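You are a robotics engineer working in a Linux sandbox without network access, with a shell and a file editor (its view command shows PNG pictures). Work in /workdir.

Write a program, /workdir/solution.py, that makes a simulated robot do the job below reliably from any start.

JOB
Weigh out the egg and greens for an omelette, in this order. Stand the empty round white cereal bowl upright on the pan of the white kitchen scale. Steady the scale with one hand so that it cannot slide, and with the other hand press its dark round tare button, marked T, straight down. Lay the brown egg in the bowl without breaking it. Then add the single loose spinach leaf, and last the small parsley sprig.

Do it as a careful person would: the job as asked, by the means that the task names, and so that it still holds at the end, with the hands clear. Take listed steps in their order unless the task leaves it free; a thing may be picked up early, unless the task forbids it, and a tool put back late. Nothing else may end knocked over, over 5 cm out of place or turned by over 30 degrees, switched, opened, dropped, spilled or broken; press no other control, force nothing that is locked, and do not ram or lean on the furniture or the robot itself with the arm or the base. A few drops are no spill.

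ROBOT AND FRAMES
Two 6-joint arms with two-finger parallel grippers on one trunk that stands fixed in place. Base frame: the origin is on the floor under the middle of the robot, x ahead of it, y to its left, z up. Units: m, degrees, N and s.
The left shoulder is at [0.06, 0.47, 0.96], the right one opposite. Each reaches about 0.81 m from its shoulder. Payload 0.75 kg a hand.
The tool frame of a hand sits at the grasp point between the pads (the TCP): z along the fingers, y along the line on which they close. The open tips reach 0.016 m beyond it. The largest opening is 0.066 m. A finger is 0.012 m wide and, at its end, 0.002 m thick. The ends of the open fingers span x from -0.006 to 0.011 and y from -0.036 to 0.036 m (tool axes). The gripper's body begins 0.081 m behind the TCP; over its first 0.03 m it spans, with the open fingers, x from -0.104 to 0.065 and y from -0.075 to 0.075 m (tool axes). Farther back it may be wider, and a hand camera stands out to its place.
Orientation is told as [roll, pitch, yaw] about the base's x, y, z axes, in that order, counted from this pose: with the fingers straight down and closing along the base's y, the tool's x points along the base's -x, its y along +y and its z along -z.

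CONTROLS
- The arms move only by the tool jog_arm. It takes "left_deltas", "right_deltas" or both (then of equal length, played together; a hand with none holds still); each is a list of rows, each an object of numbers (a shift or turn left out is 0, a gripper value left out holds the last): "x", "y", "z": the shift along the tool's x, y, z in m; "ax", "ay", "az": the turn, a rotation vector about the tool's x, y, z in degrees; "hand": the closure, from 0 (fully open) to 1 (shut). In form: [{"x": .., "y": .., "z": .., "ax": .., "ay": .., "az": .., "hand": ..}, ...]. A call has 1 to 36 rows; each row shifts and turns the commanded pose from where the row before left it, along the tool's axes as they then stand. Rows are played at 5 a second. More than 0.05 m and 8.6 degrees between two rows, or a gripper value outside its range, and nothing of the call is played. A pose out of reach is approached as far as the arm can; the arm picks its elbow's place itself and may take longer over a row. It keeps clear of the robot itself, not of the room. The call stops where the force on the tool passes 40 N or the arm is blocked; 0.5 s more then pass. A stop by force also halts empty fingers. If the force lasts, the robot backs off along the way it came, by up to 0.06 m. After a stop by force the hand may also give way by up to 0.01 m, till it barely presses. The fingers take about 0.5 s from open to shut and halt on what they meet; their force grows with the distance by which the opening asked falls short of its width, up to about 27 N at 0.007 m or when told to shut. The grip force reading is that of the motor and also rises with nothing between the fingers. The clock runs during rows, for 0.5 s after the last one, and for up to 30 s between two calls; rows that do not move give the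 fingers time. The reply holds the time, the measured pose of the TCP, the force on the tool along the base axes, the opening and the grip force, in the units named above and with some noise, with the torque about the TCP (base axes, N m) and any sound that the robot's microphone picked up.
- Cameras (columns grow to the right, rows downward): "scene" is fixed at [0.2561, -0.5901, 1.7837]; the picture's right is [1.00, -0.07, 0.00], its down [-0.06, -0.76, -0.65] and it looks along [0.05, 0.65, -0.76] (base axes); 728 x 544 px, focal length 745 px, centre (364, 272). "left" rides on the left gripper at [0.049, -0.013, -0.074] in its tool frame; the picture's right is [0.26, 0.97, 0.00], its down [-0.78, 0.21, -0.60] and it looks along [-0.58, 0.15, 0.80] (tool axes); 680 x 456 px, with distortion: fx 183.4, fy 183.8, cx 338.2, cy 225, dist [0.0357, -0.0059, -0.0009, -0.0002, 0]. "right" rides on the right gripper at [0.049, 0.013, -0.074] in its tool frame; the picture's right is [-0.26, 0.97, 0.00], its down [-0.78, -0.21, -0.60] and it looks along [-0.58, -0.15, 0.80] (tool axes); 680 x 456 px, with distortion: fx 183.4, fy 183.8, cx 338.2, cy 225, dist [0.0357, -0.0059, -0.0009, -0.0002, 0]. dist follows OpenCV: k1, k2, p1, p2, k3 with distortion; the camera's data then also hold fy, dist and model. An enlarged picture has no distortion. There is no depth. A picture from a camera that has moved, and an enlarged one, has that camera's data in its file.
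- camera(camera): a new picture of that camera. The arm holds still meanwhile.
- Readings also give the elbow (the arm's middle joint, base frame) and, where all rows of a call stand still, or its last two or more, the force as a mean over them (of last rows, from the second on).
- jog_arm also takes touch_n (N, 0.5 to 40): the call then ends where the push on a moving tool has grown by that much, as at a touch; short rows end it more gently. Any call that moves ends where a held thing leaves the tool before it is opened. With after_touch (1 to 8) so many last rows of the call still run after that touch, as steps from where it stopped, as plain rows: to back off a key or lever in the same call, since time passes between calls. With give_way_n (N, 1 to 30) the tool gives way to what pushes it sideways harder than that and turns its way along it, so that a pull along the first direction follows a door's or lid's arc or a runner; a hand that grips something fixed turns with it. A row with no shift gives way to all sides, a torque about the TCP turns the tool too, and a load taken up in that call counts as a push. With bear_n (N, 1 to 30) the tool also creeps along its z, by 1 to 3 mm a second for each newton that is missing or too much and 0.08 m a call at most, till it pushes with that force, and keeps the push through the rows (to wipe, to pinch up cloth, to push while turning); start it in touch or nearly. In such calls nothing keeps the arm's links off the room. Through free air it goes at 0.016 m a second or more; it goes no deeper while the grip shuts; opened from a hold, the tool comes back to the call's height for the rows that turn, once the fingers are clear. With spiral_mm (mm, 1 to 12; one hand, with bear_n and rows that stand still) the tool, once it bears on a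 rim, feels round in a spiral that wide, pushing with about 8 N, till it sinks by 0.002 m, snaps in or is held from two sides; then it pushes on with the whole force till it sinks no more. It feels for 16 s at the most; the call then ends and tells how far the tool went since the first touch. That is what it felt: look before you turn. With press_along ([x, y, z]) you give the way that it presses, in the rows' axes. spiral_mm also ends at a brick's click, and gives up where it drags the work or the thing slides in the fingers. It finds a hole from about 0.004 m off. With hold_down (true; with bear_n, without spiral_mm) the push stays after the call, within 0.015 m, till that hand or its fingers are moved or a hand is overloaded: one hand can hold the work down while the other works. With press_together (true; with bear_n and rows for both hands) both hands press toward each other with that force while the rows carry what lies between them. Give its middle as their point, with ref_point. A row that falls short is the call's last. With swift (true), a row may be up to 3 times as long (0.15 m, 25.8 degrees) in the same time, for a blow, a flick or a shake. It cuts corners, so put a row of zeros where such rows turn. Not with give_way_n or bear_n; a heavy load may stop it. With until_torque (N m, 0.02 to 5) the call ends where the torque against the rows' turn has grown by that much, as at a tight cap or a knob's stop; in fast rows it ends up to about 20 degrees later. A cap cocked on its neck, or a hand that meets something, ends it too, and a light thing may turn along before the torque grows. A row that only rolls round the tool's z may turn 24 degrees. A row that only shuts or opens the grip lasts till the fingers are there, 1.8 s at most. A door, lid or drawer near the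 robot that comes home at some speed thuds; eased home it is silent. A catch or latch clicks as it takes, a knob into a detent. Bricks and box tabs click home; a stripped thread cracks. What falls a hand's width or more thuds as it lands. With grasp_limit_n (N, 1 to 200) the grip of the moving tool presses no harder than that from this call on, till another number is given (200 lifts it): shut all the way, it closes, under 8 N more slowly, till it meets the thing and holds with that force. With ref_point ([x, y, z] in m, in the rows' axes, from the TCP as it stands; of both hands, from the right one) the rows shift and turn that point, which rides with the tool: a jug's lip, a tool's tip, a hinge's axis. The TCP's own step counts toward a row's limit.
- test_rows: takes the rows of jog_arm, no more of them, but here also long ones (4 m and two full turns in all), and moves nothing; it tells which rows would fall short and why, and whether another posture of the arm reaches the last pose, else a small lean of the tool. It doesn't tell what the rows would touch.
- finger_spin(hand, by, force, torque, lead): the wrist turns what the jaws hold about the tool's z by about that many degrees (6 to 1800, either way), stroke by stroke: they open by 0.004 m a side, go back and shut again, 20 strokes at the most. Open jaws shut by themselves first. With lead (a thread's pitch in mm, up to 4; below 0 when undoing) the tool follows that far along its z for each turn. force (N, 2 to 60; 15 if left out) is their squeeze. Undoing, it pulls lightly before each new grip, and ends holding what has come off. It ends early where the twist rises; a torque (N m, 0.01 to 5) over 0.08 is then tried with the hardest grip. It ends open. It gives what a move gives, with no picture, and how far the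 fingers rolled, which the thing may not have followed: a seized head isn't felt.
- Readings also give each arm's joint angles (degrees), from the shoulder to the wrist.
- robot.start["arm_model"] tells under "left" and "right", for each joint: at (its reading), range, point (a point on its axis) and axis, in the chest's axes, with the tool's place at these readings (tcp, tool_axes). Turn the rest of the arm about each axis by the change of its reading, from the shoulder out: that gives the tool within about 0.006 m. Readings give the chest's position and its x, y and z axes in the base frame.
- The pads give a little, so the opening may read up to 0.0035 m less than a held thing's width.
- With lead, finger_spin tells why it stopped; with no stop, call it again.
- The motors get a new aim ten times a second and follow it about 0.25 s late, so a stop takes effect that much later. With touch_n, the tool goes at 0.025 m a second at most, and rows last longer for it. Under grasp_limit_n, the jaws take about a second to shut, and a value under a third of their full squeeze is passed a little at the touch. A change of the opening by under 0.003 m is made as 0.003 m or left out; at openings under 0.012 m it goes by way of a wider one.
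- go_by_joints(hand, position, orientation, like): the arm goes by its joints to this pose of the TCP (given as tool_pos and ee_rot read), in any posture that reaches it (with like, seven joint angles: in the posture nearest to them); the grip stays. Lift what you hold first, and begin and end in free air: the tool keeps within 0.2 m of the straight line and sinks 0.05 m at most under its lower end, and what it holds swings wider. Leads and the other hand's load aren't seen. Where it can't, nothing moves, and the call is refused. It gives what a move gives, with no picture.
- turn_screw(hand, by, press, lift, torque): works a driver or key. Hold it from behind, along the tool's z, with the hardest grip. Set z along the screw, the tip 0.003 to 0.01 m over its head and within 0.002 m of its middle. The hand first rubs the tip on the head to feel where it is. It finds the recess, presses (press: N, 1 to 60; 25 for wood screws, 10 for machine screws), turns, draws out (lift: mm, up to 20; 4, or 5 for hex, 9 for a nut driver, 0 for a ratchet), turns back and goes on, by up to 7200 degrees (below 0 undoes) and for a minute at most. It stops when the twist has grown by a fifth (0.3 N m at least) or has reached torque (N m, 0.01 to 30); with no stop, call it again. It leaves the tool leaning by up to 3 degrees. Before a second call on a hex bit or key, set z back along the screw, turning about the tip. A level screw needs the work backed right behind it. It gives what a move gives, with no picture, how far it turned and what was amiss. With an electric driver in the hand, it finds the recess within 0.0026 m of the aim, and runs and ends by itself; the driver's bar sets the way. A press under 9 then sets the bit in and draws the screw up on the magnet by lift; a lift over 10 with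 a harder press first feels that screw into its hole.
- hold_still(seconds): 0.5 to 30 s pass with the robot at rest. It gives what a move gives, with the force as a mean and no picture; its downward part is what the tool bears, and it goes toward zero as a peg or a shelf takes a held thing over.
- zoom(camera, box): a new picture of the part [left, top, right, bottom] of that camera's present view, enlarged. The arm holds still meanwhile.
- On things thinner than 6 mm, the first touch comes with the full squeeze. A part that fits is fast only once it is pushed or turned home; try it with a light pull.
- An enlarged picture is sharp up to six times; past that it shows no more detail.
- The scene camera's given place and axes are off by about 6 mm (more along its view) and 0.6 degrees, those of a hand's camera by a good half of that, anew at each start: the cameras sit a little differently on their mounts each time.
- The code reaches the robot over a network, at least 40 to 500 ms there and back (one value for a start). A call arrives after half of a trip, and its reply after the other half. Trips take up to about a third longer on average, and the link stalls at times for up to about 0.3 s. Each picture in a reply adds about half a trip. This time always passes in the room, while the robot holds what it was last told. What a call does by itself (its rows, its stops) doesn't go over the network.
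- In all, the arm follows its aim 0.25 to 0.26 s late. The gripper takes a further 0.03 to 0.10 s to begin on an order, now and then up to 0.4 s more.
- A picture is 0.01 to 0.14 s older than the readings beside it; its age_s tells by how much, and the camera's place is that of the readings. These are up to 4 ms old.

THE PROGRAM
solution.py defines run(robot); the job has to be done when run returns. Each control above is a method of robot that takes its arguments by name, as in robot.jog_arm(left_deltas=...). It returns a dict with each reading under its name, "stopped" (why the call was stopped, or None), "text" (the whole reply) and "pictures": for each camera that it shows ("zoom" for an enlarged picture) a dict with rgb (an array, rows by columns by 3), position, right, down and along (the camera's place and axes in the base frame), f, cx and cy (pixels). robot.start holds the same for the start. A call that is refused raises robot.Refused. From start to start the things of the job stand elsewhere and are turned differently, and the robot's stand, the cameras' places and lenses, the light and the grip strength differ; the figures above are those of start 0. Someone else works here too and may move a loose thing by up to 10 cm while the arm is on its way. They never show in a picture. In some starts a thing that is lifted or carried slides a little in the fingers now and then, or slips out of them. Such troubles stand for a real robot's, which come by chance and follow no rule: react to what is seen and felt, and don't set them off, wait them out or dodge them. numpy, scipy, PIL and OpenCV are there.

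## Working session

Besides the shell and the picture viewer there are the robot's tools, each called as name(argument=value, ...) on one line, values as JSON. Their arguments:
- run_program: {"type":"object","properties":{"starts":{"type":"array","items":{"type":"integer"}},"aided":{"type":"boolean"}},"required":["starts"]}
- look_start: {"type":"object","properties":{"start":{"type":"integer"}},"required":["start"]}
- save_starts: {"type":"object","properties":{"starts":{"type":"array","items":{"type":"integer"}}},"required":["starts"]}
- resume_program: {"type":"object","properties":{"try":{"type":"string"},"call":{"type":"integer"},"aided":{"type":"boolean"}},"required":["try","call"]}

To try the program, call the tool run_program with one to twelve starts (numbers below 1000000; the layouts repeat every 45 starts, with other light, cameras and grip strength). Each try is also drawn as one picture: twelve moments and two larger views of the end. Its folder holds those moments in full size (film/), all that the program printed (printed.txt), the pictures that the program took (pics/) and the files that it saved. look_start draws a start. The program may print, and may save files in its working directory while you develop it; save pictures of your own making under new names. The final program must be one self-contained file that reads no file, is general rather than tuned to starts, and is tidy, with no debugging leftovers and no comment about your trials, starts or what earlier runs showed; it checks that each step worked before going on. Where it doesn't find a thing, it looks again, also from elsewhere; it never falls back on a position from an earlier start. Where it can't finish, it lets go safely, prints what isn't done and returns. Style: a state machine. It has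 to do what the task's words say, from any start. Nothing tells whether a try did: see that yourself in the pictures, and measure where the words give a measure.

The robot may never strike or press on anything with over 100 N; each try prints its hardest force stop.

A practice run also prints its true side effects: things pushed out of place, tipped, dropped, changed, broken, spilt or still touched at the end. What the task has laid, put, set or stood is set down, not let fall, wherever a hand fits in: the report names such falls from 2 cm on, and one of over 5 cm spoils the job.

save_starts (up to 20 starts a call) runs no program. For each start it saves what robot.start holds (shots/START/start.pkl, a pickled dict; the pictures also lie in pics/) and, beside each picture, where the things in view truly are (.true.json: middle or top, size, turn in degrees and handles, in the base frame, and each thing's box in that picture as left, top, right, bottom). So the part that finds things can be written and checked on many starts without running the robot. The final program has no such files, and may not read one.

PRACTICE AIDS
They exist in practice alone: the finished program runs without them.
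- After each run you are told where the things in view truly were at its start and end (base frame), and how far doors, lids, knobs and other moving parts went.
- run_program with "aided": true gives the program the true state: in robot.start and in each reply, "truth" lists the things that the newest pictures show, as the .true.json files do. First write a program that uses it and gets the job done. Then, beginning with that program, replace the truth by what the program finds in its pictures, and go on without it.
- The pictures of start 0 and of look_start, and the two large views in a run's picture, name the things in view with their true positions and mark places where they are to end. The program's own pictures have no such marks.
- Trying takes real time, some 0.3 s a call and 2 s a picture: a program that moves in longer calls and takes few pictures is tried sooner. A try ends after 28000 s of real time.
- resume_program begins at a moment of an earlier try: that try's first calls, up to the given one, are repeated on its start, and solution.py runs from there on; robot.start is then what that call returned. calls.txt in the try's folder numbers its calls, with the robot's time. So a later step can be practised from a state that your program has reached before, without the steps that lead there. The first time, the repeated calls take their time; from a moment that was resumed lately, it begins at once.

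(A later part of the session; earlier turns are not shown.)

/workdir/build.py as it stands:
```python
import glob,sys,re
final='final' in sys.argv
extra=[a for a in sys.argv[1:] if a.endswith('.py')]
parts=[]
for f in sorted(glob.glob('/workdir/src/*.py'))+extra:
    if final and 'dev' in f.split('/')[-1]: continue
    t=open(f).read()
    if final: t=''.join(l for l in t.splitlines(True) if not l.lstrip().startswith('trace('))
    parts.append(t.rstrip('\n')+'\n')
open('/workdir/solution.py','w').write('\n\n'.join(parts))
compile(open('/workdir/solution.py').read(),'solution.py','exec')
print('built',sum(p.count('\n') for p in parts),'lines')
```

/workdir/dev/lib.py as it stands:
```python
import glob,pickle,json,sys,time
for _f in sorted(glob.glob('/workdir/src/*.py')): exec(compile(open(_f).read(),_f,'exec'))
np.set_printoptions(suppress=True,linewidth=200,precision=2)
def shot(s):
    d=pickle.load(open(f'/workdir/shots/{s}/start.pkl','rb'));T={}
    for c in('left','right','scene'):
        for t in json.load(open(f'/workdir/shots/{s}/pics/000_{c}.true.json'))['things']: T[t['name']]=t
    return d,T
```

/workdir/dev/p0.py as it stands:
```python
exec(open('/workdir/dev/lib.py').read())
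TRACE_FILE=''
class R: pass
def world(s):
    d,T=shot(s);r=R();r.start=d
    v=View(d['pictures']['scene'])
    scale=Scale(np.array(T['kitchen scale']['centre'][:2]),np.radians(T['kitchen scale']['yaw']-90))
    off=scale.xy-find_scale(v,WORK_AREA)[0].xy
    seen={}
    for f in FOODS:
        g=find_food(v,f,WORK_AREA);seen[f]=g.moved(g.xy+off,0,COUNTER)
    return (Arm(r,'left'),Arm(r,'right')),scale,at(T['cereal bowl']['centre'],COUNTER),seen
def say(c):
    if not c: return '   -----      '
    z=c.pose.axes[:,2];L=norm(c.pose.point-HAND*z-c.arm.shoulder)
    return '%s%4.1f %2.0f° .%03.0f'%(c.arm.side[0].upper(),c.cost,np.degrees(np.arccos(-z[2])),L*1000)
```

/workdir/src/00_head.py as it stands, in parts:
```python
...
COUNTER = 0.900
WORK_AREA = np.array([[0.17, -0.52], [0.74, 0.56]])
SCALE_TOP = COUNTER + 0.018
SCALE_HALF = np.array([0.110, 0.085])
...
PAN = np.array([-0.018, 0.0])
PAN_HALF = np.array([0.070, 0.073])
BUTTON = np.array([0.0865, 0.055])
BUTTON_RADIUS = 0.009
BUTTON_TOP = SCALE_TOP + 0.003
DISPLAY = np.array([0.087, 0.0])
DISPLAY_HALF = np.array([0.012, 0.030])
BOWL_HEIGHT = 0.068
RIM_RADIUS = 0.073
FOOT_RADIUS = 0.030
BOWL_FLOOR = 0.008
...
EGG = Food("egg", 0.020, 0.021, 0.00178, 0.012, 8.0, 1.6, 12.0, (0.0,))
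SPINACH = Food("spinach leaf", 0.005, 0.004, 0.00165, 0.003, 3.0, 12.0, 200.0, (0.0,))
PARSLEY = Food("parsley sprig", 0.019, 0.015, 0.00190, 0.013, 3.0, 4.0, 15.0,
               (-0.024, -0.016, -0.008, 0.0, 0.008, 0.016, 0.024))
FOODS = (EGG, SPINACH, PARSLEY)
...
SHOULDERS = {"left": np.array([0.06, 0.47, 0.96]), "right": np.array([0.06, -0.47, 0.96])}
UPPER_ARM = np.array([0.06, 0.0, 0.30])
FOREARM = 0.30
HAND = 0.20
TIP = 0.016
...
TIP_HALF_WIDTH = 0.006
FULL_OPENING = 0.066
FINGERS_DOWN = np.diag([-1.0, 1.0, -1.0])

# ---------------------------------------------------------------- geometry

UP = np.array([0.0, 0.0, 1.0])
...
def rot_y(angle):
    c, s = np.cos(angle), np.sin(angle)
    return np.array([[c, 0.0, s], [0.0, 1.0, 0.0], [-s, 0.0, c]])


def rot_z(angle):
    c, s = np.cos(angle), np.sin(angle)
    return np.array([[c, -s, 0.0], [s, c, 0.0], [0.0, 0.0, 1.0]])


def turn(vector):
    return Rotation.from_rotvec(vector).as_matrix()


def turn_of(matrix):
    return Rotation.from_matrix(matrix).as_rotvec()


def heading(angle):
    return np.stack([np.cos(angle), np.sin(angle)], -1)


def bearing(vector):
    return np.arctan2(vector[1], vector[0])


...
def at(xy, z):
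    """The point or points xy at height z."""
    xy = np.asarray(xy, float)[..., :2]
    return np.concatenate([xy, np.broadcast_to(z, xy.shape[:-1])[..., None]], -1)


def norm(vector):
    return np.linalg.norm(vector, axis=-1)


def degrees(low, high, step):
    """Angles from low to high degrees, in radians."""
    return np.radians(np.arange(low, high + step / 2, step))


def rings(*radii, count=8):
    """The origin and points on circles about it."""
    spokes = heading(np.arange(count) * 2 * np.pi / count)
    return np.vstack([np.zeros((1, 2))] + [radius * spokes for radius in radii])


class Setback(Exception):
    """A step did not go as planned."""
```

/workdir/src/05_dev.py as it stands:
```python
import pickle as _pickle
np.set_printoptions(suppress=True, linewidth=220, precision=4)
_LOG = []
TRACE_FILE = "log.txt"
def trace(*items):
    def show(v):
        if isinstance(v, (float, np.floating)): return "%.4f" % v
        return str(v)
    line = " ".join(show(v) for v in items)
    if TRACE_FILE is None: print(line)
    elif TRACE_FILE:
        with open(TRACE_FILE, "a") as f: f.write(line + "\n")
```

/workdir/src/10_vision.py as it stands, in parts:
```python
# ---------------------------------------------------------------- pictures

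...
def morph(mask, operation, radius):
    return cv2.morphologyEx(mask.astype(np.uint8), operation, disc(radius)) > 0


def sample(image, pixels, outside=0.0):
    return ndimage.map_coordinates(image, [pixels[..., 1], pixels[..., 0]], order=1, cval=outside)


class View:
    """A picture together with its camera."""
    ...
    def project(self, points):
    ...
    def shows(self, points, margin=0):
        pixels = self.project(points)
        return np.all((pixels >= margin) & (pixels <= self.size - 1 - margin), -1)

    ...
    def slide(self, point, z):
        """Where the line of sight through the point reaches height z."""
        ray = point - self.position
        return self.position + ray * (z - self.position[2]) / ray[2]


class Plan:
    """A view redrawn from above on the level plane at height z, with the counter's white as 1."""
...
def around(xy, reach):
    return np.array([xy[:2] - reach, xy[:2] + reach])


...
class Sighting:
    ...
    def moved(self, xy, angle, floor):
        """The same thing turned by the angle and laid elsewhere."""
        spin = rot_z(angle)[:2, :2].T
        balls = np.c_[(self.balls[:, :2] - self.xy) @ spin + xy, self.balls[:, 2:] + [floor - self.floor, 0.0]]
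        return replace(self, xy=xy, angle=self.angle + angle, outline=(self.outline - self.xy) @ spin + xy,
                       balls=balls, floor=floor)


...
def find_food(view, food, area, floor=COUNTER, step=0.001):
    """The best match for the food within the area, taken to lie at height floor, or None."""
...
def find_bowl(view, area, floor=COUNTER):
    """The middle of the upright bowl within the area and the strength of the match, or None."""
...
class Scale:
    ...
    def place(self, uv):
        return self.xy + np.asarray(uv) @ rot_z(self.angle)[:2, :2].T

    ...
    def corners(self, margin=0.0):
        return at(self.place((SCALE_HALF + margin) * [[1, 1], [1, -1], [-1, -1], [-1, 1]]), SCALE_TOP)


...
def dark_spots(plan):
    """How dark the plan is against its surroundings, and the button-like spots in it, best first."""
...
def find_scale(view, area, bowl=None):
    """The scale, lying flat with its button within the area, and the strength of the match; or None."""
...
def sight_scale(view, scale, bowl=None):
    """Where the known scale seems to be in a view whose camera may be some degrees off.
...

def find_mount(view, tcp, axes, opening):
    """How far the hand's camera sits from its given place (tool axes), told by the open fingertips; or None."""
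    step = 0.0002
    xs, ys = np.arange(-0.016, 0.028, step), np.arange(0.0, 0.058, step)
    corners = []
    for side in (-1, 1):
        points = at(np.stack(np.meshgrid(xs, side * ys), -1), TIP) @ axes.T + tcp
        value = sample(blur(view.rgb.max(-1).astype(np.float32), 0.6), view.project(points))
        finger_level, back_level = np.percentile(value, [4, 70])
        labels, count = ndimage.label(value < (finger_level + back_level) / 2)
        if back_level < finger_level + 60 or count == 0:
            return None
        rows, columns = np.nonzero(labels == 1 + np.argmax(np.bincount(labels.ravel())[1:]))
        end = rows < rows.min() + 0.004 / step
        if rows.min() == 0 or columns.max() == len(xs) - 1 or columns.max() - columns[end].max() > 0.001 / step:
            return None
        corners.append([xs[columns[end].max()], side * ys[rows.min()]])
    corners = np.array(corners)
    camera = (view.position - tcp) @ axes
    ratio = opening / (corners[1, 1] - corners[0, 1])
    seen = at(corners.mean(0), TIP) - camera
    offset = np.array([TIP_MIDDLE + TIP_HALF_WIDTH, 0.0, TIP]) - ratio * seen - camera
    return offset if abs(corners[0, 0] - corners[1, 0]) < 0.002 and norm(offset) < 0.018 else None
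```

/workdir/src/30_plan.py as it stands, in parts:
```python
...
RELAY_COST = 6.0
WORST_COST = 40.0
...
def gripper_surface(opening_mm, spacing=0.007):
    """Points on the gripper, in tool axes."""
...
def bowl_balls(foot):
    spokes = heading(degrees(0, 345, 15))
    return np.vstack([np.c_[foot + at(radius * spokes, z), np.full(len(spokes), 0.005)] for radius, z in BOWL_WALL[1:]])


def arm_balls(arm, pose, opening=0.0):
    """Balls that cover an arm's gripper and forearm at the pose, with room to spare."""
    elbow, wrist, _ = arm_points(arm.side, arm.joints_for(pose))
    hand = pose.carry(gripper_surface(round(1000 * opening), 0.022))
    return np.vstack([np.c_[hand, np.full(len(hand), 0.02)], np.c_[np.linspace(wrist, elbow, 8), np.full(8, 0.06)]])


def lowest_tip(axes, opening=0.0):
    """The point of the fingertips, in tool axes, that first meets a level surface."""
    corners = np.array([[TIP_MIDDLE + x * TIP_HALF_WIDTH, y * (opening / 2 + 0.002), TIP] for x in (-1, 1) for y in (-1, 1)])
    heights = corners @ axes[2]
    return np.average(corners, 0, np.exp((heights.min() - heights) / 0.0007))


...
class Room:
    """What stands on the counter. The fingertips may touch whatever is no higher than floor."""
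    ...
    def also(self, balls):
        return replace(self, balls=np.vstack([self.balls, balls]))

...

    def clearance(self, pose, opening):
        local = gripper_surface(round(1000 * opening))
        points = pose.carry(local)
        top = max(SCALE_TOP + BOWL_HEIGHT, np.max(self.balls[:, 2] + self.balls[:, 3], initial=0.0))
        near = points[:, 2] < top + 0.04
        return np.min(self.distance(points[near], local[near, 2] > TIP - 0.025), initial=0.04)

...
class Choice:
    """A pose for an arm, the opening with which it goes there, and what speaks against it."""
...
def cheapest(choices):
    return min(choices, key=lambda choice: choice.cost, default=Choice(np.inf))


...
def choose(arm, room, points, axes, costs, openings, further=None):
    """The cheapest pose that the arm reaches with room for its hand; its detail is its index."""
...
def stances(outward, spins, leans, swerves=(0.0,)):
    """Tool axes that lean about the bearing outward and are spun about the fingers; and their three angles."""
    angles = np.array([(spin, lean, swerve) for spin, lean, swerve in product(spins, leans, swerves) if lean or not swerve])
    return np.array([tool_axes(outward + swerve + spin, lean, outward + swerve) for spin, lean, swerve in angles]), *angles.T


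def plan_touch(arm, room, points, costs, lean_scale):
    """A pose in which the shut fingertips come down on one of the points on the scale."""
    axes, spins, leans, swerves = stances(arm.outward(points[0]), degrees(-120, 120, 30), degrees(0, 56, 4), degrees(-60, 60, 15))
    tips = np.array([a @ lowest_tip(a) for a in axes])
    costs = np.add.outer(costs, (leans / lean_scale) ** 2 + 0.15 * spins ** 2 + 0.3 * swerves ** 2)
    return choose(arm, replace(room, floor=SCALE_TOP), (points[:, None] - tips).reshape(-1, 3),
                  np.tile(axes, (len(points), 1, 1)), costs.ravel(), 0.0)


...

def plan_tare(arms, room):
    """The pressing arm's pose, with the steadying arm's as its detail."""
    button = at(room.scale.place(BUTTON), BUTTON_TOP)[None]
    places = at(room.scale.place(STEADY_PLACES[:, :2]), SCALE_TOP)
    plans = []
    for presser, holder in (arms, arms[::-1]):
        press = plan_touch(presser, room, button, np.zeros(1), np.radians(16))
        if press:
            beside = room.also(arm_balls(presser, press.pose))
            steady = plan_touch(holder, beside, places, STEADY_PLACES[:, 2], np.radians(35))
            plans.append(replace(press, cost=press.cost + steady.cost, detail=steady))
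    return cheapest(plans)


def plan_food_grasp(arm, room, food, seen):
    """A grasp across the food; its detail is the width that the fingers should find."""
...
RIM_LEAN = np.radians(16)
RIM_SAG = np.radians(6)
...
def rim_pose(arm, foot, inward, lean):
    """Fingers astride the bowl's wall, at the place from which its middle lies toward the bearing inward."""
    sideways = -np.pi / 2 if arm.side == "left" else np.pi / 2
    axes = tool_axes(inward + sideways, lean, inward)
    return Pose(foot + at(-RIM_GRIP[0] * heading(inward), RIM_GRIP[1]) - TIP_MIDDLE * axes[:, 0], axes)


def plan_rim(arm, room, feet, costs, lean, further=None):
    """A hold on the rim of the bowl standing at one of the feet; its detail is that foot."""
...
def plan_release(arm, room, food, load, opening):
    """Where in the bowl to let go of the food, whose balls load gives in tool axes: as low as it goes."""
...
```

```bash
cd /workdir && cat > dev/p2.py <<'EOF'
exec(open('/workdir/dev/p0.py').read())
for s in (20,31,11,23,30,41):
    arms,scale,bowl,seen=world(s)
    balls=np.vstack([g.balls for g in seen.values()]);pan=at(scale.place(PAN),SCALE_TOP)
    button=at(scale.place(BUTTON),BUTTON_TOP)[None]
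    res=[]
    for o in rings(0.012,0.022,0.035,0.045,count=12):
        room=Room(scale,pan+at(o,0),balls)
        for a in arms:
            c=plan_touch(a,room,button,np.zeros(1),np.radians(16))
            if c: res.append((round(norm(o),3),a.side,c.cost,np.degrees(bearing(o)).round(),say(c)))
    for r in sorted({(r[0],r[1]) for r in res}):
        b=min([x for x in res if x[:2]==r],key=lambda x:x[2]);print(s,r[0],b[3],b[4])
EOF
python3 dev/p2.py
```

```text
20 0.0 0.0 L14.5 56° .583
20 0.012 -120.0 L14.1 52° .591
20 0.012 -150.0 R10.1 24° .592
20 0.022 -120.0 L13.4 52° .585
20 0.022 -150.0 R 7.7 28° .590
20 0.035 -150.0 L12.7 52° .585
20 0.035 180.0 R 7.4 24° .592
20 0.045 -150.0 L12.7 52° .585
20 0.045 150.0 R 6.5 32° .574
11 0.0 0.0 L 7.8 36° .588
11 0.012 -120.0 L 6.6 40° .569
11 0.022 180.0 L 6.6 40° .569
11 0.035 -90.0 L 6.2 36° .580
11 0.035 -150.0 R20.0 48° .601
11 0.045 -120.0 L 6.0 36° .576
23 0.0 0.0 L13.9 52° .589
23 0.0 0.0 R 7.0 32° .578
23 0.012 -120.0 L11.5 48° .582
23 0.012 180.0 R 4.5 24° .577
23 0.022 -120.0 L10.5 48° .582
23 0.022 150.0 R 3.8 28° .571
23 0.035 -150.0 L10.5 48° .582
23 0.035 120.0 R 3.8 28° .571
23 0.045 -120.0 L10.0 48° .577
23 0.045 150.0 R 3.1 24° .575
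30 0.0 0.0 L 6.9 40° .574
30 0.012 -150.0 L 6.6 40° .571
30 0.022 -90.0 L 6.5 36° .581
30 0.035 -150.0 L 6.5 36° .581
30 0.035 -90.0 R18.5 48° .600
30 0.045 -150.0 L 6.5 36° .581
41 0.0 0.0 L 7.5 36° .588
41 0.012 150.0 L 6.2 32° .579
41 0.022 -150.0 L 5.4 32° .576
41 0.035 -120.0 L 5.3 36° .568
41 0.035 180.0 R15.1 48° .591
41 0.045 -120.0 L 5.2 36° .567
```

```bash
cd /workdir && cat > src/20_arm.py <<'EOF'
# ---------------------------------------------------------------- kinematics

@dataclass
class Pose:
    point: np.ndarray
    axes: np.ndarray

    def shifted(self, vector):
        return Pose(self.point + vector, self.axes)

    def carry(self, local):
        return self.point + np.asarray(local) @ self.axes.T

    def local(self, points):
        return (np.asarray(points) - self.point) @ self.axes

    def toward(self, other, share):
        return Pose(self.point + share * (other.point - self.point),
                    self.axes @ turn(share * turn_of(self.axes.T @ other.axes)))

    def gap(self, other):
        return norm(other.point - self.point), norm(turn_of(self.axes.T @ other.axes))


def read_pose(reply, side):
    turned = Rotation.from_euler("xyz", reply[f"{side}_ee_rot"], degrees=True).as_matrix()
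    return Pose(np.array(reply[f"{side}_tool_pos"]), turned @ FINGERS_DOWN)


def arm_points(side, joints):
    """Elbow, wrist and the tool's pose."""
    waist = rot_z(joints[0])
    elbow = SHOULDERS[side] + waist @ rot_y(joints[SHOULDER]) @ UPPER_ARM
    forearm = waist @ rot_y(joints[SHOULDER] + joints[ELBOW])
    wrist = elbow + FOREARM * forearm[:, 2]
    axes = forearm @ rot_z(joints[3]) @ rot_y(joints[PITCH]) @ rot_z(joints[5])
    return elbow, wrist, Pose(wrist + HAND * axes[:, 2], axes)


def forward(side, joints):
    return arm_points(side, joints)[2]


def inverse(side, pose):
    """Joints with the elbow up; a pose out of reach gives the stretched arm."""
    wrist = pose.point - HAND * pose.axes[:, 2] - SHOULDERS[side]
    upper, kink = norm(UPPER_ARM), np.arctan2(UPPER_ARM[0], UPPER_ARM[2])
    bend = np.arccos(np.clip((wrist @ wrist - upper ** 2 - FOREARM ** 2) / (2 * upper * FOREARM), -1, 1))
    waist = bearing(wrist)
    shoulder = (np.arctan2(norm(wrist[:2]), wrist[2]) - kink
                - np.arctan2(FOREARM * np.sin(bend), upper + FOREARM * np.cos(bend)))
    rest = (rot_z(waist) @ rot_y(shoulder + bend + kink)).T @ pose.axes
    return np.array([waist, shoulder, bend + kink, np.arctan2(rest[1, 2], rest[0, 2]),
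                     np.arccos(np.clip(rest[2, 2], -1, 1)), np.arctan2(rest[2, 1], -rest[2, 0])])


def tool_axes(facing, lean=0.0, lean_toward=None):
    """Fingers down with the camera looking toward the bearing facing, then their tips swung out by lean."""
    toward = facing if lean_toward is None else lean_toward
    return rot_z(toward) @ rot_y(-lean) @ rot_z(facing - toward) @ FINGERS_DOWN


# ---------------------------------------------------------------- an arm

class Arm:
    """Moves one arm in true coordinates: corrects its readings and takes up its joints' friction.

    Things are approached and left by the shoulder alone. At the counter's height that is a
    vertical move, and no other joint has to turn round on the way.
    """

    # How far a command must lead each joint to move it.
    DRAG = np.radians([0.15, 1.0, 0.35, 0.2, 0.25, 0.2])
    JOINT_LOW = np.radians([-150, -85, 25, -150, 15, -168])
    JOINT_HIGH = np.radians([150, 66, 160, 150, 123, 168])
    # With a straighter elbow, the friction of shoulder and elbow together reads like a collision.
    STRETCHED = np.radians(49)

    def __init__(self, robot, side):
        self.robot, self.side, self.shoulder = robot, side, SHOULDERS[side]
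        self.offsets, self.shift, self.mount = np.zeros(6), np.zeros(3), None
        self.sightings = []
        self.drag, self.lead = self.DRAG.copy(), np.zeros(6)
        self.take(robot.start)
        self.home = inverse(side, Pose(self.shoulder + [0.26, 0.0, 0.19], FINGERS_DOWN))

    def take(self, reply):
        self.read = read_pose(reply, self.side)
        self.joints = inverse(self.side, self.read)
        self.opening = reply[f"{self.side}_opening"]
        self.heard = str(reply.get("heard", ""))

    @property
    def pose(self):
        return self.pose_at(self.joints)

    def pose_at(self, joints):
        return forward(self.side, joints + self.offsets).shifted(self.shift)

    def joints_for(self, pose):
        return inverse(self.side, pose.shifted(-self.shift)) - self.offsets

    def reaches(self, pose):
        joints = self.joints_for(pose)
        return bool(np.all((joints > self.JOINT_LOW) & (joints < self.JOINT_HIGH)))

    def outward(self, xy):
        return bearing(xy[:2] - self.shoulder[:2])

    def distance(self, xy):
        return norm(np.asarray(xy)[..., :2] - self.shoulder[:2])

    def raised(self, joints, height):
        return joints - np.eye(6)[SHOULDER] * height / self.distance(self.pose_at(joints).point)

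    def over(self, pose, height):
        return self.raised(self.joints_for(pose), height)

    def folded(self, joints):
        """Joint positions that lead from these to an unstretched arm, by the shoulder and then by the elbow."""
        bend = self.STRETCHED - joints[ELBOW]
        if bend < np.radians(1):
            return [joints]
        corner = joints - bend / 2 * (np.eye(6)[SHOULDER] - np.eye(6)[PITCH])
        return [joints, corner, corner + bend * (np.eye(6)[ELBOW] - np.eye(6)[PITCH])]

    def viewpoint(self, target, distance, lean=0.0, swerve=0.0):
        """Joints with which the camera sees the target from the distance, as steeply as the arm can."""
        toward = self.outward(target) + swerve
        sight = CAMERA + distance * rot_y(np.radians(-7))[:, 2]
        for lean in np.arange(lean, np.radians(62), np.radians(3)):
            axes = tool_axes(toward, lean)
            joints = self.joints_for(Pose(target - axes @ sight, axes))
            if joints[ELBOW] > self.STRETCHED and joints[PITCH] < self.JOINT_HIGH[PITCH]:
                break
        return self.folded(joints)[-1]

    # ---- moving

    def jog(self, rows, **options):
        for first in range(0, len(rows), 36):
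            reply = self.robot.jog_arm(**{f"{self.side}_deltas": rows[first:first + 36]}, **options)
            self.take(reply)
            trace("  jog", self.side, reply["time"], len(rows), self.pose.point, "L %.3f" % norm(arm_points(self.side, self.joints)[1] - self.shoulder), "F %.0f" % norm(reply[self.side + "_wrist_force"]), reply[self.side + "_wrist_force"][2], "o", self.opening, self.heard, "STOP " + reply["stopped"][:230] if reply["stopped"] else "", dev_note(self, reply))
            if reply["stopped"]:
                self.lead = np.zeros(6)
                raise Setback(f"the {self.side} arm was stopped")

    def follow(self, path, opening=None, **options):
        """Go through the joint positions, one for each row, with the command leading them as needed."""
        joints, rows, before = self.joints, [], self.lead / self.drag
        command = forward(self.side, joints + self.lead)
        for target in path:
            self.lead = np.clip(self.lead + 4 * (target - joints), -self.drag, self.drag)
            if target[ELBOW] < self.STRETCHED:
                pair = [SHOULDER, ELBOW]
                self.lead[pair] *= np.abs(target - joints)[pair] > 1e-4
            joints, goal = target, forward(self.side, target + self.lead)
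            distance, angle = command.gap(goal)
            for left in range(int(max(distance / 0.048, angle / np.radians(8.4))) + 1, 0, -1):
                after = command.toward(goal, 1 / left)
                numbers = [*command.local(after.point), *np.degrees(turn_of(command.axes.T @ after.axes))]
                rows.append(dict(zip(("x", "y", "z", "ax", "ay", "az"), map(float, numbers))))
                command = after
        if opening is not None:
            rows[0]["hand"] = closure(opening)
        self.jog(rows, **options)
        # What a joint falls short by after it has turned round tells its drag.
        after = self.lead / self.drag
        lesson = (np.abs(after - before) > 1.9) * after * (joints - self.joints)
        self.drag = np.clip(self.drag + 0.3 * lesson, 0.5 * self.DRAG, 1.6 * self.DRAG)
        self.lead = after * self.drag
        trace("     miss", np.degrees(joints - self.joints).round(2), "drag", np.degrees(self.drag).round(2), after.round(1))

    def paced(self, corners, step):
        """Joint positions for the rows of a way through the corners that begins and ends gently."""
        poses = [self.pose_at(joints) for joints in corners]
        gaps = np.array([a.gap(b) for a, b in zip(poses, poses[1:])])
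        rows = np.r_[0.0, np.cumsum(np.max(gaps / [step, np.radians(250 * step)], 1) + 1e-9)]
        shares = np.linspace(0, 1, int(rows[-1]) + 3)[1:]
        shares += 0.4 * (shares ** 2 * (3 - 2 * shares) - shares)
        return list(np.array([np.interp(shares * rows[-1], rows, joint) for joint in np.transpose(corners)]).T)

    def glide(self, joints, step=0.015, **options):
        self.follow(self.paced([self.joints, joints], step), **options)

    def rise(self, height, step=0.012):
        self.glide(self.raised(self.joints, height), step)

    def lower(self, depth, stride=0.004, until=None):
        """Feel down by at most depth; tell whether something has stopped the hand, which then presses on it."""
        end, lags = self.pose.point[2] - depth, [0.0]
        while self.pose.point[2] > end + 0.001 and len(lags) < 2 + 2 * depth / stride:
            height = self.pose.point[2]
            drop = min(stride, height - end)
            self.follow([self.raised(self.joints, -drop)])
            lags.append(drop - (height - self.pose.point[2]))
            if sum(lags[-2:]) > 0.003 or (until and until in self.heard):
                self.lead += self.raised(self.joints, -sum(lags[-2:])) - self.joints
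                return True
        return False

    def set_opening(self, opening):
        self.jog([{"hand": closure(opening)}, {}])

    def grip(self, force):
        """Shut the fingers and wait for them to come to rest."""
        self.jog([{"hand": 1.0}, {}], grasp_limit_n=force)
        for _ in range(5):
            opening = self.opening
            self.jog([{}])
            if opening - self.opening < 0.0005:
                break

    # ---- seeing

    def raw_view(self, points):
        """A picture by the hand's camera, enlarged to the points if they are in view."""
        lens, first = View(self.robot.start["pictures"][self.side]), read_pose(self.robot.start, self.side)
        lens.position = self.read.carry(first.local(lens.position))
        lens.axes = lens.axes @ first.axes @ self.read.axes.T
        box = self.corrected(lens).box(points)
        if box is None:
            return View(self.robot.camera(camera=self.side)["pictures"][self.side])
        return View(self.robot.zoom(camera=self.side, box=box)["pictures"]["zoom"])

    def corrected(self, view):
        pose = self.pose
        view.position = pose.carry(self.read.local(view.position) + (0.0 if self.mount is None else self.mount))
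        view.axes = view.axes @ self.read.axes @ pose.axes.T
        return view

    def look(self, xy, reach, z=SCALE_TOP):
        view = self.corrected(self.raw_view(at(xy[:2] + reach * heading(degrees(0, 330, 30)), z)))
        trace("  look", self.side, dev_keep(view))
        return view

    # ---- calibration

    def measure_mount(self):
        """Find where the camera sits from how it sees the open fingertips."""
        around_tips = self.pose.carry([[x, y, TIP] for x in (-0.02, 0.03) for y in (-0.06, 0.06)])
        self.mount = find_mount(self.raw_view(around_tips), self.read.point, self.read.axes, self.opening)
        trace("mount", self.side, self.mount)
        if self.mount is not None:
            self.sightings = []

    def calibrate(self, scale, bowl):
        """Learn the joints' offsets from one more look at the scale."""
        view = self.look(scale.xy, 0.16 if self.sightings else 0.19)
        seen, covariance, score = sight_scale(view, scale, bowl)
        trace("sight", self.side, score, (seen[:3] - np.r_[scale.xy, SCALE_TOP]) * 1000, np.degrees(seen[3:]))
        if score < 0.5:
            return
        pose = self.pose
        floor = np.diag([0.001] * 3 + [np.radians(0.25)] * 3) ** 2
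        sightings = self.sightings + [(self.joints, pose.local(seen[:3]), pose.axes.T @ turn(seen[3:]),
                                       at(scale.xy, SCALE_TOP), np.linalg.inv(np.linalg.cholesky(covariance + floor)))]
        working = inverse(self.side, Pose(self.shoulder + [0.45, 0.0, 0.0], FINGERS_DOWN))

        def residuals(values):
            offsets, shift = values[:6], at(values[6:], 0.0)
            # However far the joints are off, the fingertips mostly are so by millimetres only.
            drift = forward(self.side, working + offsets).point - forward(self.side, working).point
            misses = [offsets / np.radians(4), shift[:2] / 0.012, drift / 0.012]
            for joints, point, axes, middle, weight in sightings:
                hand = forward(self.side, joints + offsets).shifted(shift)
                misses.append(weight @ np.r_[hand.carry(point) - middle, turn_of(hand.axes @ axes)])
            return np.concatenate(misses)

        result = least_squares(residuals, np.r_[self.offsets, self.shift[:2]], x_scale=0.01)
        trace("calibrate", self.side, 2 * result.cost, np.degrees(result.x[:6]).round(1), result.x[6:] * 1000)
        if 2 * result.cost < 30 + 15 * len(sightings):
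            self.offsets, self.shift, self.sightings = result.x[:6], at(result.x[6:], 0.0), sightings
EOF
python3 - <<'EOF'
p='/workdir/src/00_head.py';t=open(p).read()
t=t.replace('''UPPER_ARM =''','''SHOULDER, ELBOW, PITCH = 1, 2, 4
UPPER_ARM =''')
t=t.replace('''FULL_OPENING = 0.066
''','''FULL_OPENING = 0.066
FULL_SQUEEZE = 200.0
CAMERA = np.array([0.049, 0.0, -0.074])
''')
t=t.replace('''class Setback''','''def closure(opening):
    return float(np.clip(1 - opening / FULL_OPENING, 0, 1))


class Setback''')
open(p,'w').write(t)

p='/workdir/src/30_plan.py';t=open(p).read()
t=t.replace('''def plan_touch(arm, room, points, costs, lean_scale):
    """A pose in which the shut fingertips come down on one of the points on the scale."""
    axes, spins, leans, swerves = stances(arm.outward(points[0]), degrees(-120, 120, 30), degrees(0, 56, 4), degrees(-60, 60, 15))
''','''def plan_touch(arm, room, points, costs, lean_scale, grain):
    """A pose in which the shut fingertips come down on one of the points on the scale."""
    axes, spins, leans, swerves = stances(arm.outward(points[0]), degrees(-120, 120, 30 * grain),
                                          degrees(0, 56, 4 * grain), degrees(-60, 60, 15 * grain))
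''')
t=t.replace('''def plan_tare(arms, room):
    """The pressing arm's pose, with the steadying arm's as its detail."""
    button = at(room.scale.place(BUTTON), BUTTON_TOP)[None]
''','''def plan_press(arm, room):
    return plan_touch(arm, room, at(room.scale.place(BUTTON), BUTTON_TOP)[None], np.zeros(1), np.radians(16), 1)


def plan_tare(arms, room):
    """The pressing arm's pose, with the steadying arm's as its detail."""
''')
t=t.replace('''plan_touch(presser, room, button, np.zeros(1), np.radians(16))
        if press:''','''plan_press(presser, room)
        if press.cost < cheapest(plans).cost and press:''')
t=t.replace("STEADY_PLACES[:, 2], np.radians(35))","STEADY_PLACES[:, 2], np.radians(35), 2)")
t=t.replace('''    def clearance(self, pose, opening):
        local = gripper_surface(round(1000 * opening))
''','''    def gap(self, balls, tips=False):
        return np.min(self.distance(balls[..., :3], tips) - balls[..., 3], -1)

    def clearance(self, pose, opening, touching=True):
        local = gripper_surface(round(1000 * opening), 0.007 if touching else 0.012)
''')
t=t.replace("local[near, 2] > TIP - 0.025), initial","touching & (local[near, 2] > TIP - 0.025)), initial")
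t=t.replace('''def lowest_tip(''','''def in_hand(pose, balls):
    return np.c_[pose.local(balls[:, :3]), balls[:, 3]]


def lowest_tip(''')
t+='''

def reach_cost(arm, bowl):
    """Roughly what it costs the arm to lay something in the bowl."""
    return (max(arm.distance(bowl) - 0.565, 0) / 0.03) ** 2


def plan_bowl_on_pan(arm, arms, room, foods):
    """The bowl on the pan, as near its middle as reaching it, the button and its inside allows."""
    offsets = rings(0.011, 0.022, 0.033, count=12)
    feet = at(room.scale.place(PAN) + offsets, SCALE_TOP)
    costs = (norm(offsets) / 0.012) ** 2 + 12 * (norm(offsets) > 0.025)
    for k, foot in enumerate(feet):
        handed_on = RELAY_COST + min(reach_cost(other, foot) for other in arms)
        for seen in foods:
            direct = min((reach_cost(other, foot) + (max(other.distance(seen.xy) - 0.57, 0) / 0.04) ** 2 for other in arms))
            costs[k] += 0.6 * min(direct, handed_on)

    @lru_cache(maxsize=None)
    def pressing(k):
        return min(min(plan_press(other, replace(room, bowl=feet[k])).cost for other in arms), 20)

    return plan_rim(arm, room, feet, costs - costs.min(), RIM_LEAN + RIM_SAG, pressing)


def spots_within(hull, margin):
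    grid = np.stack(np.meshgrid(np.arange(*WORK_AREA[:, 0], 0.015), np.arange(-0.25, 0.25, 0.015)), -1).reshape(-1, 2)
    return grid[np.all(grid @ hull.equations[:, :2].T + hull.equations[:, 2] < -margin, 1)]


def plan_bowl_relay(giver, taker, room, hull):
    """A place on the counter or the scale from which the other arm can take the bowl on."""
    spots = spots_within(hull, FOOT_RADIUS)
    on_scale = np.all(np.abs(room.scale.local(spots) - PAN) < PAN_HALF - FOOT_RADIUS + 0.006, 1)
    feet, costs = [], []
    for foot in at(spots, np.where(on_scale, SCALE_TOP, COUNTER))[taker.distance(spots) < 0.69]:
        gap = replace(room, bowl=None, floor=foot[2]).gap(bowl_balls(foot), True)
        if gap > 0.004:
            feet.append(foot)
            costs.append((max(0.02 - gap, 0) / 0.008) ** 2 + (max(taker.distance(foot) - 0.64, 0) / 0.02) ** 2)
    return plan_rim(giver, room, np.array(feet), np.array(costs), RIM_LEAN + RIM_SAG) if feet else Choice(np.inf)


def plan_food_relay(grasp, taker, room, food, seen, hull):
    """A place on the counter from which the other arm can take the food on; its detail is the food lying there."""
    options = []
    for xy, angle in product(spots_within(hull, 0.015), degrees(-150, 180, 30)):
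        far = max(taker.distance(xy) - 0.55, 0)
        if far < 0.13 and grasp.arm.distance(xy) < 0.7:
            askew = np.sin(seen.angle + angle - taker.outward(xy)) ** 2
            cost = (far / 0.06) ** 2 + 15 * far * askew * food.turn_cost + 0.1 * angle ** 2
            point = at(xy, COUNTER) + rot_z(angle) @ (grasp.pose.point - at(seen.xy, seen.floor))
            options.append((point, rot_z(angle) @ grasp.pose.axes, cost, np.r_[xy, angle]))
    if not options:
        return Choice(np.inf)
    points, axes, costs, places = map(np.array, zip(*options))

    def laid(k):
        return seen.moved(places[k, :2], places[k, 2], COUNTER)

    def hemmed_in(k, _):
        gap = room.gap(laid(k).balls, True)
        return (max(0.03 - gap, 0) / 0.012) ** 2 if gap > 0.005 else np.inf

    best = choose(grasp.arm, room, points, axes, costs, grasp.opening, hemmed_in)
    if not best:
        return best
    taken = plan_food_grasp(taker, room, food, laid(best.detail))
    return replace(best, cost=best.cost + 0.5 * taken.cost, detail=laid(best.detail))


# ---------------------------------------------------------------- ways through the air

def travel(arm, end, room, load=None, opening=None, step=0.028):
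    """Take the arm to the joint position end, rising over whatever is in the way of its hand or its load."""
    leaving, arriving = arm.folded(arm.joints), arm.folded(end)[::-1]
    if norm(end - arm.joints) < np.radians(6):
        leaving, arriving = [arm.joints], [end]
    way = np.linspace(leaving[-1], arriving[0], 17)
    heights = np.array([arm.pose_at(joints).point[2] for joints in way])
    lifts = np.maximum(np.linspace(heights[0], heights[-1], len(way)) - heights, 0)
    width = max(arm.opening, opening or 0.0)

    def free(joints):
        pose = arm.pose_at(joints)
        return (room.clearance(pose, width, False) > 0.018
                and (load is None or room.gap(np.c_[pose.carry(load[:, :3]), load[:, 3]]) > 0.018))

    for k, joints in enumerate(way):
        while lifts[k] < 0.16 and not free(arm.raised(joints, lifts[k])):
            lifts[k] += 0.01
    lifts = ndimage.uniform_filter1d(ndimage.maximum_filter1d(lifts, 5), 3)
    middle = [way[0]] + [arm.raised(joints, lift) for joints, lift in zip(way, lifts)] + [way[-1]]
    legs = list(zip(leaving, leaving[1:])) + [middle] + list(zip(arriving, arriving[1:]))
    arm.follow([joints for leg in legs for joints in arm.paced(leg, step)], opening)
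'''
open(p,'w').write(t)
EOF
cat >> src/05_dev.py <<'EOF'
_COUNT = [0]
def dev_keep(view):
    _COUNT[0] += 1
    name = "v%03d" % _COUNT[0]
    if TRACE_FILE:
        cv2.imwrite(name + ".jpg", view.rgb[..., ::-1], [cv2.IMWRITE_JPEG_QUALITY, 95])
        _pickle.dump({k: v for k, v in vars(view).items() if k != "rgb"}, open(name + ".pkl", "wb"))
    return name
_WATCH = [None]
def dev_note(arm, reply):
    for t in reply.get("truth", []):
        if t["name"] == _WATCH[0]:
            return "| %s tilt %s" % (t["centre"], t["tilt"])
    return ""
def dev_watch(name):
    _WATCH[0] = name
    return name
EOF
python3 - <<'EOF'
p='/workdir/src/10_vision.py';t=open(p).read()
t=t.replace('''def find_mount(''','''def find_button(view, scale):
    """The tare button near where it is expected, or None."""
    expected = scale.place(BUTTON)
    plan = Plan(view, around(expected, 0.05), BUTTON_TOP - 0.001)
    dark, spots = dark_spots(plan)
    for xy, _ in spots:
        if norm(xy - expected) < 0.012:
            blob = morph(dark > 0.4, cv2.MORPH_CLOSE, 4) & (norm(plan.xy - xy) < 1.5 * BUTTON_RADIUS)
            if 0.7 < blob.sum() * plan.step ** 2 / (np.pi * BUTTON_RADIUS ** 2) < 1.5:
                return plan.xy[blob].mean(0)
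    return None


def text_length(view, scale):
    """How far the text on the scale's display runs, or None if the display is not in plain view."""
    us, vs = (np.arange(-half, half, 0.0005) for half in DISPLAY_HALF - [0.003, 0.002])
    points = at(scale.place(DISPLAY + np.stack(np.meshgrid(us, vs), -1)), SCALE_TOP)
    if not np.all(view.shows(points)):
        return None
    light = sample(view.rgb.mean(-1), view.project(points))
    ink, glass = np.percentile(light, [2, 75])
    written = vs[np.mean(light < (ink + glass) / 2, 1) > 0.08]
    solid = np.mean(light < (ink + glass) / 2, 1) > 0.97
    trace("text", ink, glass, np.ptp(written) if len(written) else None, solid.sum())
    return np.ptp(written) if len(written) and ink < 0.8 * glass and solid.sum() < 8 else None


def find_mount(''')
open(p,'w').write(t)
EOF
cat > src/40_job.py <<'EOF'
# ---------------------------------------------------------------- the job

class State(Enum):
    SURVEY = auto()
    CALIBRATE = auto()
    NEXT = auto()
    LOOK = auto()
    PICK = auto()
    PLACE = auto()
    TARE = auto()
    RECOVER = auto()
    LEAVE = auto()
    END = auto()


BOWL, TARE = "bowl", "tare"
STEPS = {BOWL: "standing the bowl on the scale", TARE: "taring the scale", EGG: "laying the egg in the bowl",
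         SPINACH: "adding the spinach leaf", PARSLEY: "adding the parsley sprig"}
HOVER = 0.075
MOST_TRIES = 8
ZERO_TEXT_LENGTH = 0.036


@dataclass
class Hold:
    grasp: Choice
    load: np.ndarray    # the held thing as balls in tool axes
    width: float        # the opening when it was taken


class Job:
    def __init__(self, robot):
        self.robot = robot
        self.arms = Arm(robot, "left"), Arm(robot, "right")
        self.scale = self.bowl = self.hull = None
        self.foods = {}
        self.done, self.step = set(), BOWL
        self.tries = dict.fromkeys(STEPS, 0)
        self.active, self.hold = None, None

    def run(self):
        handlers = {State.SURVEY: self.survey, State.CALIBRATE: self.calibrate, State.NEXT: self.next_step,
                    State.LOOK: self.look, State.PICK: self.pick, State.PLACE: self.place, State.TARE: self.tare,
                    State.RECOVER: self.recover, State.LEAVE: self.leave}
        state = State.SURVEY
        while state is not State.END:
            trace("=====", state.name, dev_watch(getattr(self.step, "name", "cereal bowl")))
            try:
                state = handlers[state]()
            except (Setback, self.robot.Refused) as setback:
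                print(f"While {STEPS[self.step]}: {setback}.")
                trace("SETBACK", setback)
                self.tries[self.step] += 1
                state = State.RECOVER if self.tries[self.step] < MOST_TRIES else State.LEAVE
        missing = [text for step, text in STEPS.items() if step not in self.done]
        print("Not done: " + "; ".join(missing) + "." if missing else "All done.")

    # ---- what is known

    def other(self, arm):
        return self.arms[arm is self.arms[0]]

    def room(self, without=None):
        balls = [seen.balls for food, seen in self.foods.items() if food is not without]
        return Room(self.scale, None if without == BOWL else self.bowl, np.vstack(balls + [np.zeros((0, 4))]))

    def floor_at(self, xy):
        return SCALE_TOP if np.all(np.abs(self.scale.local(xy)) < SCALE_HALF) else COUNTER

    def bowl_on_pan(self):
        return self.bowl is not None and norm(self.scale.local(self.bowl) - PAN) < 0.038

    def in_bowl(self, food):
        return food in self.foods and self.foods[food].floor not in (COUNTER, SCALE_TOP)

    def spot_scale(self, view, area):
        found = find_scale(view, area, self.bowl)
        trace("scale", found)
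        if found and found[1] > 0.4:
            self.scale = found[0]
        return bool(found and found[1] > 0.4)

    def spot_bowl(self, view, area):
        """Note the bowl's place if the view shows it; tell whether it does."""
        finds = [(find_bowl(view, area, floor), floor) for floor in (COUNTER, SCALE_TOP)]
        finds = [(found[1], at(found[0], floor)) for found, floor in finds if found and self.floor_at(found[0]) == floor]
        strength, foot = max(finds, key=lambda find: find[0], default=(0.0, None))
        trace("bowl", finds)
        if strength > 0.35:
            self.bowl = foot
        return strength > 0.35

    def spot_food(self, view, food, area):
        """Note the food's place if the view shows it; tell whether it does."""
        step = max(0.0007, np.max(area[1] - area[0]) / 900)
        seen = find_food(view, food, area, COUNTER, step)
        if seen:
            point = at(seen.xy, COUNTER + food.middle)
            floor = self.floor_at(view.slide(point, SCALE_TOP + food.middle))
            if self.bowl is not None and norm(view.slide(point, self.bowl[2] + BOWL_HEIGHT)[:2] - self.bowl[:2]) < RIM_RADIUS:
                floor = self.bowl[2] + BOWL_FLOOR + (0.0 if food is EGG else 0.008)
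            if floor != COUNTER:
                seen = find_food(view, food, around(view.slide(point, floor + food.middle), 0.07), floor, 0.0007)
        trace("food", food.name, seen and (seen.xy, round(np.degrees(seen.angle)), round(seen.length, 3), round(seen.width, 3), seen.whole, seen.floor))
        if seen:
            self.foods[food] = seen
        return seen is not None

    def spot(self, view, thing, area):
        return self.spot_bowl(view, area) if thing == BOWL else self.spot_food(view, thing, area)

    def where(self, thing):
        if thing == BOWL:
            return None if self.bowl is None else self.bowl + 0.05 * UP
        return at(self.foods[thing].xy, self.foods[thing].floor) if thing in self.foods else None

    def scene_view(self):
        self.send_home(*self.arms)
        lens = View(self.robot.start["pictures"]["scene"])
        box = lens.box(at(list(product(*WORK_AREA.T)), SCALE_TOP))
        view = View(self.robot.zoom(camera="scene", box=box)["pictures"]["zoom"])
        trace("  look scene", dev_keep(view))
        return view

    # ---- moving

    def send_home(self, *arms):
        for arm in arms:
            if norm(arm.joints - arm.home) > np.radians(8):
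                if self.scale is None:
                    arm.glide(arm.home, 0.028)
                else:
                    travel(arm, arm.home, self.room())

    def bring(self, arm, joints, opening=None):
        """Take the arm, with what it holds, to the joint position while the other one keeps away."""
        self.send_home(self.other(arm))
        self.active = arm
        if self.hold:
            travel(arm, joints, self.room(self.step), self.hold.load, step=0.018)
        else:
            travel(arm, joints, self.room(), opening=opening)

    def view_from_above(self, arm, target, distance, reach, **stance):
        self.bring(arm, arm.viewpoint(target, distance, **stance), FULL_OPENING)
        return arm.look(target, reach, target[2])

    def nearest(self, xy):
        return min(self.arms, key=lambda arm: arm.distance(xy) - 0.08 * (arm is self.active))

    # ---- states

    def survey(self):
        """Find the things with the scene camera."""
        first = not any(self.tries.values())
        view = View(self.robot.start["pictures"]["scene"]) if first else self.scene_view()
        self.bowl = None
        if not self.spot_scale(view, WORK_AREA):
            raise Setback("the scale is not in sight")
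        for thing in (BOWL, *FOODS):
            self.spot(view, thing, WORK_AREA)
        # The counter is convex, so it holds everything between the things that lie on it.
        places = [self.where(thing) for thing in (BOWL, *FOODS)]
        self.hull = ConvexHull([point[:2] for point in [*self.scale.corners(), *places] if point is not None])
        return State.CALIBRATE

    def calibrate(self):
        """Let each hand look at the scale until two looks agree on how its readings are off."""
        looks = ((0.36, 24, 0), (0.27, 0, 0), (0.31, 10, 20), (0.31, 10, -20), (0.40, 15, 0))
        for arm in self.arms[::-1]:
            for distance, lean, swerve in looks:
                if len(arm.sightings) >= 2:
                    break
                if arm.mount is None and not arm.sightings:
                    arm.measure_mount()
                target = at(self.scale.xy, SCALE_TOP)
                self.bring(arm, arm.viewpoint(target, distance, np.radians(lean), np.radians(swerve)), FULL_OPENING)
                if arm.mount is None:
                    arm.measure_mount()
                arm.calibrate(self.scale, self.bowl)
            if len(arm.sightings) < 2:
                arm.sightings = []
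                raise Setback(f"the {arm.side} hand did not see the scale where it was expected")
        return State.NEXT

    def next_step(self):
        if not self.bowl_on_pan():
            self.done.discard(BOWL)
        for self.step in STEPS:
            if self.step not in self.done:
                return State.TARE if self.step == TARE else State.LOOK
        return State.LEAVE

    def views_of(self, thing):
        """Views that may show the thing and the areas to search in them, the likeliest first."""
        place = self.where(thing)
        if place is not None:
            arm = self.nearest(place)
            yield self.view_from_above(arm, place, 0.23, 0.15), around(place, 0.13)
            yield self.view_from_above(arm, place, 0.34, 0.24), around(place, 0.22)
        yield self.scene_view(), WORK_AREA
        for arm, y in product(self.arms, (0.0, 0.25)):
            target = np.array([0.44, np.sign(arm.shoulder[1]) * y, COUNTER])
            yield self.view_from_above(arm, target, 0.38, 0.3), WORK_AREA

    def look(self):
        """Find the thing of the present step, and see whether it is where it belongs."""
        thing = self.step
        for view, area in self.views_of(thing):
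            if self.bowl_on_pan():
                self.spot_scale(view, around(self.scale.place(BUTTON), 0.03))
                if thing != BOWL and np.all(view.shows(self.bowl, 40)):
                    self.spot_bowl(view, around(self.bowl, 0.03))
            if self.spot(view, thing, area):
                break
        else:
            self.tries[thing] += 2
            raise Setback("it is not in sight")
        if not (self.bowl_on_pan() if thing == BOWL else self.in_bowl(thing)):
            return State.PICK
        if thing is SPINACH:
            self.spot_food(view, EGG, around(self.bowl, 0.13))
        self.done.add(thing)
        return State.NEXT

    def plan_grasp(self, arm):
        if self.step == BOWL:
            return plan_rim(arm, self.room(), self.bowl[None], np.zeros(1), RIM_LEAN)
        return plan_food_grasp(arm, self.room(self.step), self.step, self.foods[self.step])

    def load_of(self, grasp):
        if self.step == BOWL:
            level = rim_pose(grasp.arm, np.zeros(3), 0.0, RIM_LEAN + RIM_SAG)
            return in_hand(level, bowl_balls(np.zeros(3)))
        return in_hand(grasp.pose, self.foods[self.step].balls)

    def plan_delivery(self, grasp):
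        """Where the arm sets down what it takes with the grasp: at its goal, or for the other arm."""
        thing, giver, taker, room = self.step, grasp.arm, self.other(grasp.arm), self.room(self.step)

        def to_goal(arm):
            if thing == BOWL:
                return plan_bowl_on_pan(arm, self.arms, room, self.foods.values())
            return plan_release(arm, room, thing, self.load_of(grasp), min(grasp.detail + 0.010, FULL_OPENING))

        direct = to_goal(giver)
        if direct.cost < RELAY_COST:
            return direct
        onward = to_goal(taker).cost + RELAY_COST
        if onward >= min(direct.cost, WORST_COST):
            return direct
        if thing == BOWL:
            relay = plan_bowl_relay(giver, taker, room, self.hull)
        else:
            relay = plan_food_relay(grasp, taker, room, thing, self.foods[thing], self.hull)
        return cheapest([direct, replace(relay, cost=relay.cost + onward)])

    def pick(self):
        """Take the thing with the arm that has the easier way, looking again from just above it."""
        thing = self.step
        grasps = [grasp for grasp in map(self.plan_grasp, self.arms) if grasp]
        grasp = cheapest([replace(grasp, cost=grasp.cost + self.plan_delivery(grasp).cost) for grasp in grasps])
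        trace("grasp", dev_say(grasp))
        if not grasp:
            raise Setback("no arm reaches both it and its place")
        arm = grasp.arm
        for _ in range(4):
            self.bring(arm, arm.over(grasp.pose, HOVER), FULL_OPENING)
            place, before = self.where(thing), self.foods.get(thing)
            if not self.spot(arm.look(place, 0.14 if thing == BOWL else 0.09, place[2]), thing, around(place, 0.09)):
                raise Setback("it is no longer where it was")
            seen = self.foods.get(thing)
            if seen and norm(seen.xy - before.xy) < 0.008 and len(before.balls) > len(seen.balls):
                # From close by a finger may hide the stalk.
                self.foods[thing] = replace(seen, balls=before.moved(seen.xy, 0.0, seen.floor).balls)
            hovered, grasp = grasp, self.plan_grasp(arm)
            trace("grasp", dev_say(grasp))
            if not grasp:
                raise Setback("there is no room for the hand")
            if norm(self.where(thing) - place) < 0.015 and hovered.pose.gap(grasp.pose)[1] < 0.4 and (not seen or seen.whole):
                break
        self.close_on(grasp)
        return State.PLACE

    def close_on(self, grasp):
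        thing, arm = self.step, grasp.arm
        arm.glide(arm.over(grasp.pose, 0.05), opening=grasp.opening)
        arm.glide(arm.over(grasp.pose, 0.012), 0.008, touch_n=12)
        if thing is SPINACH:
            # The leaf is so flat that the fingertips must all but touch what it lies on.
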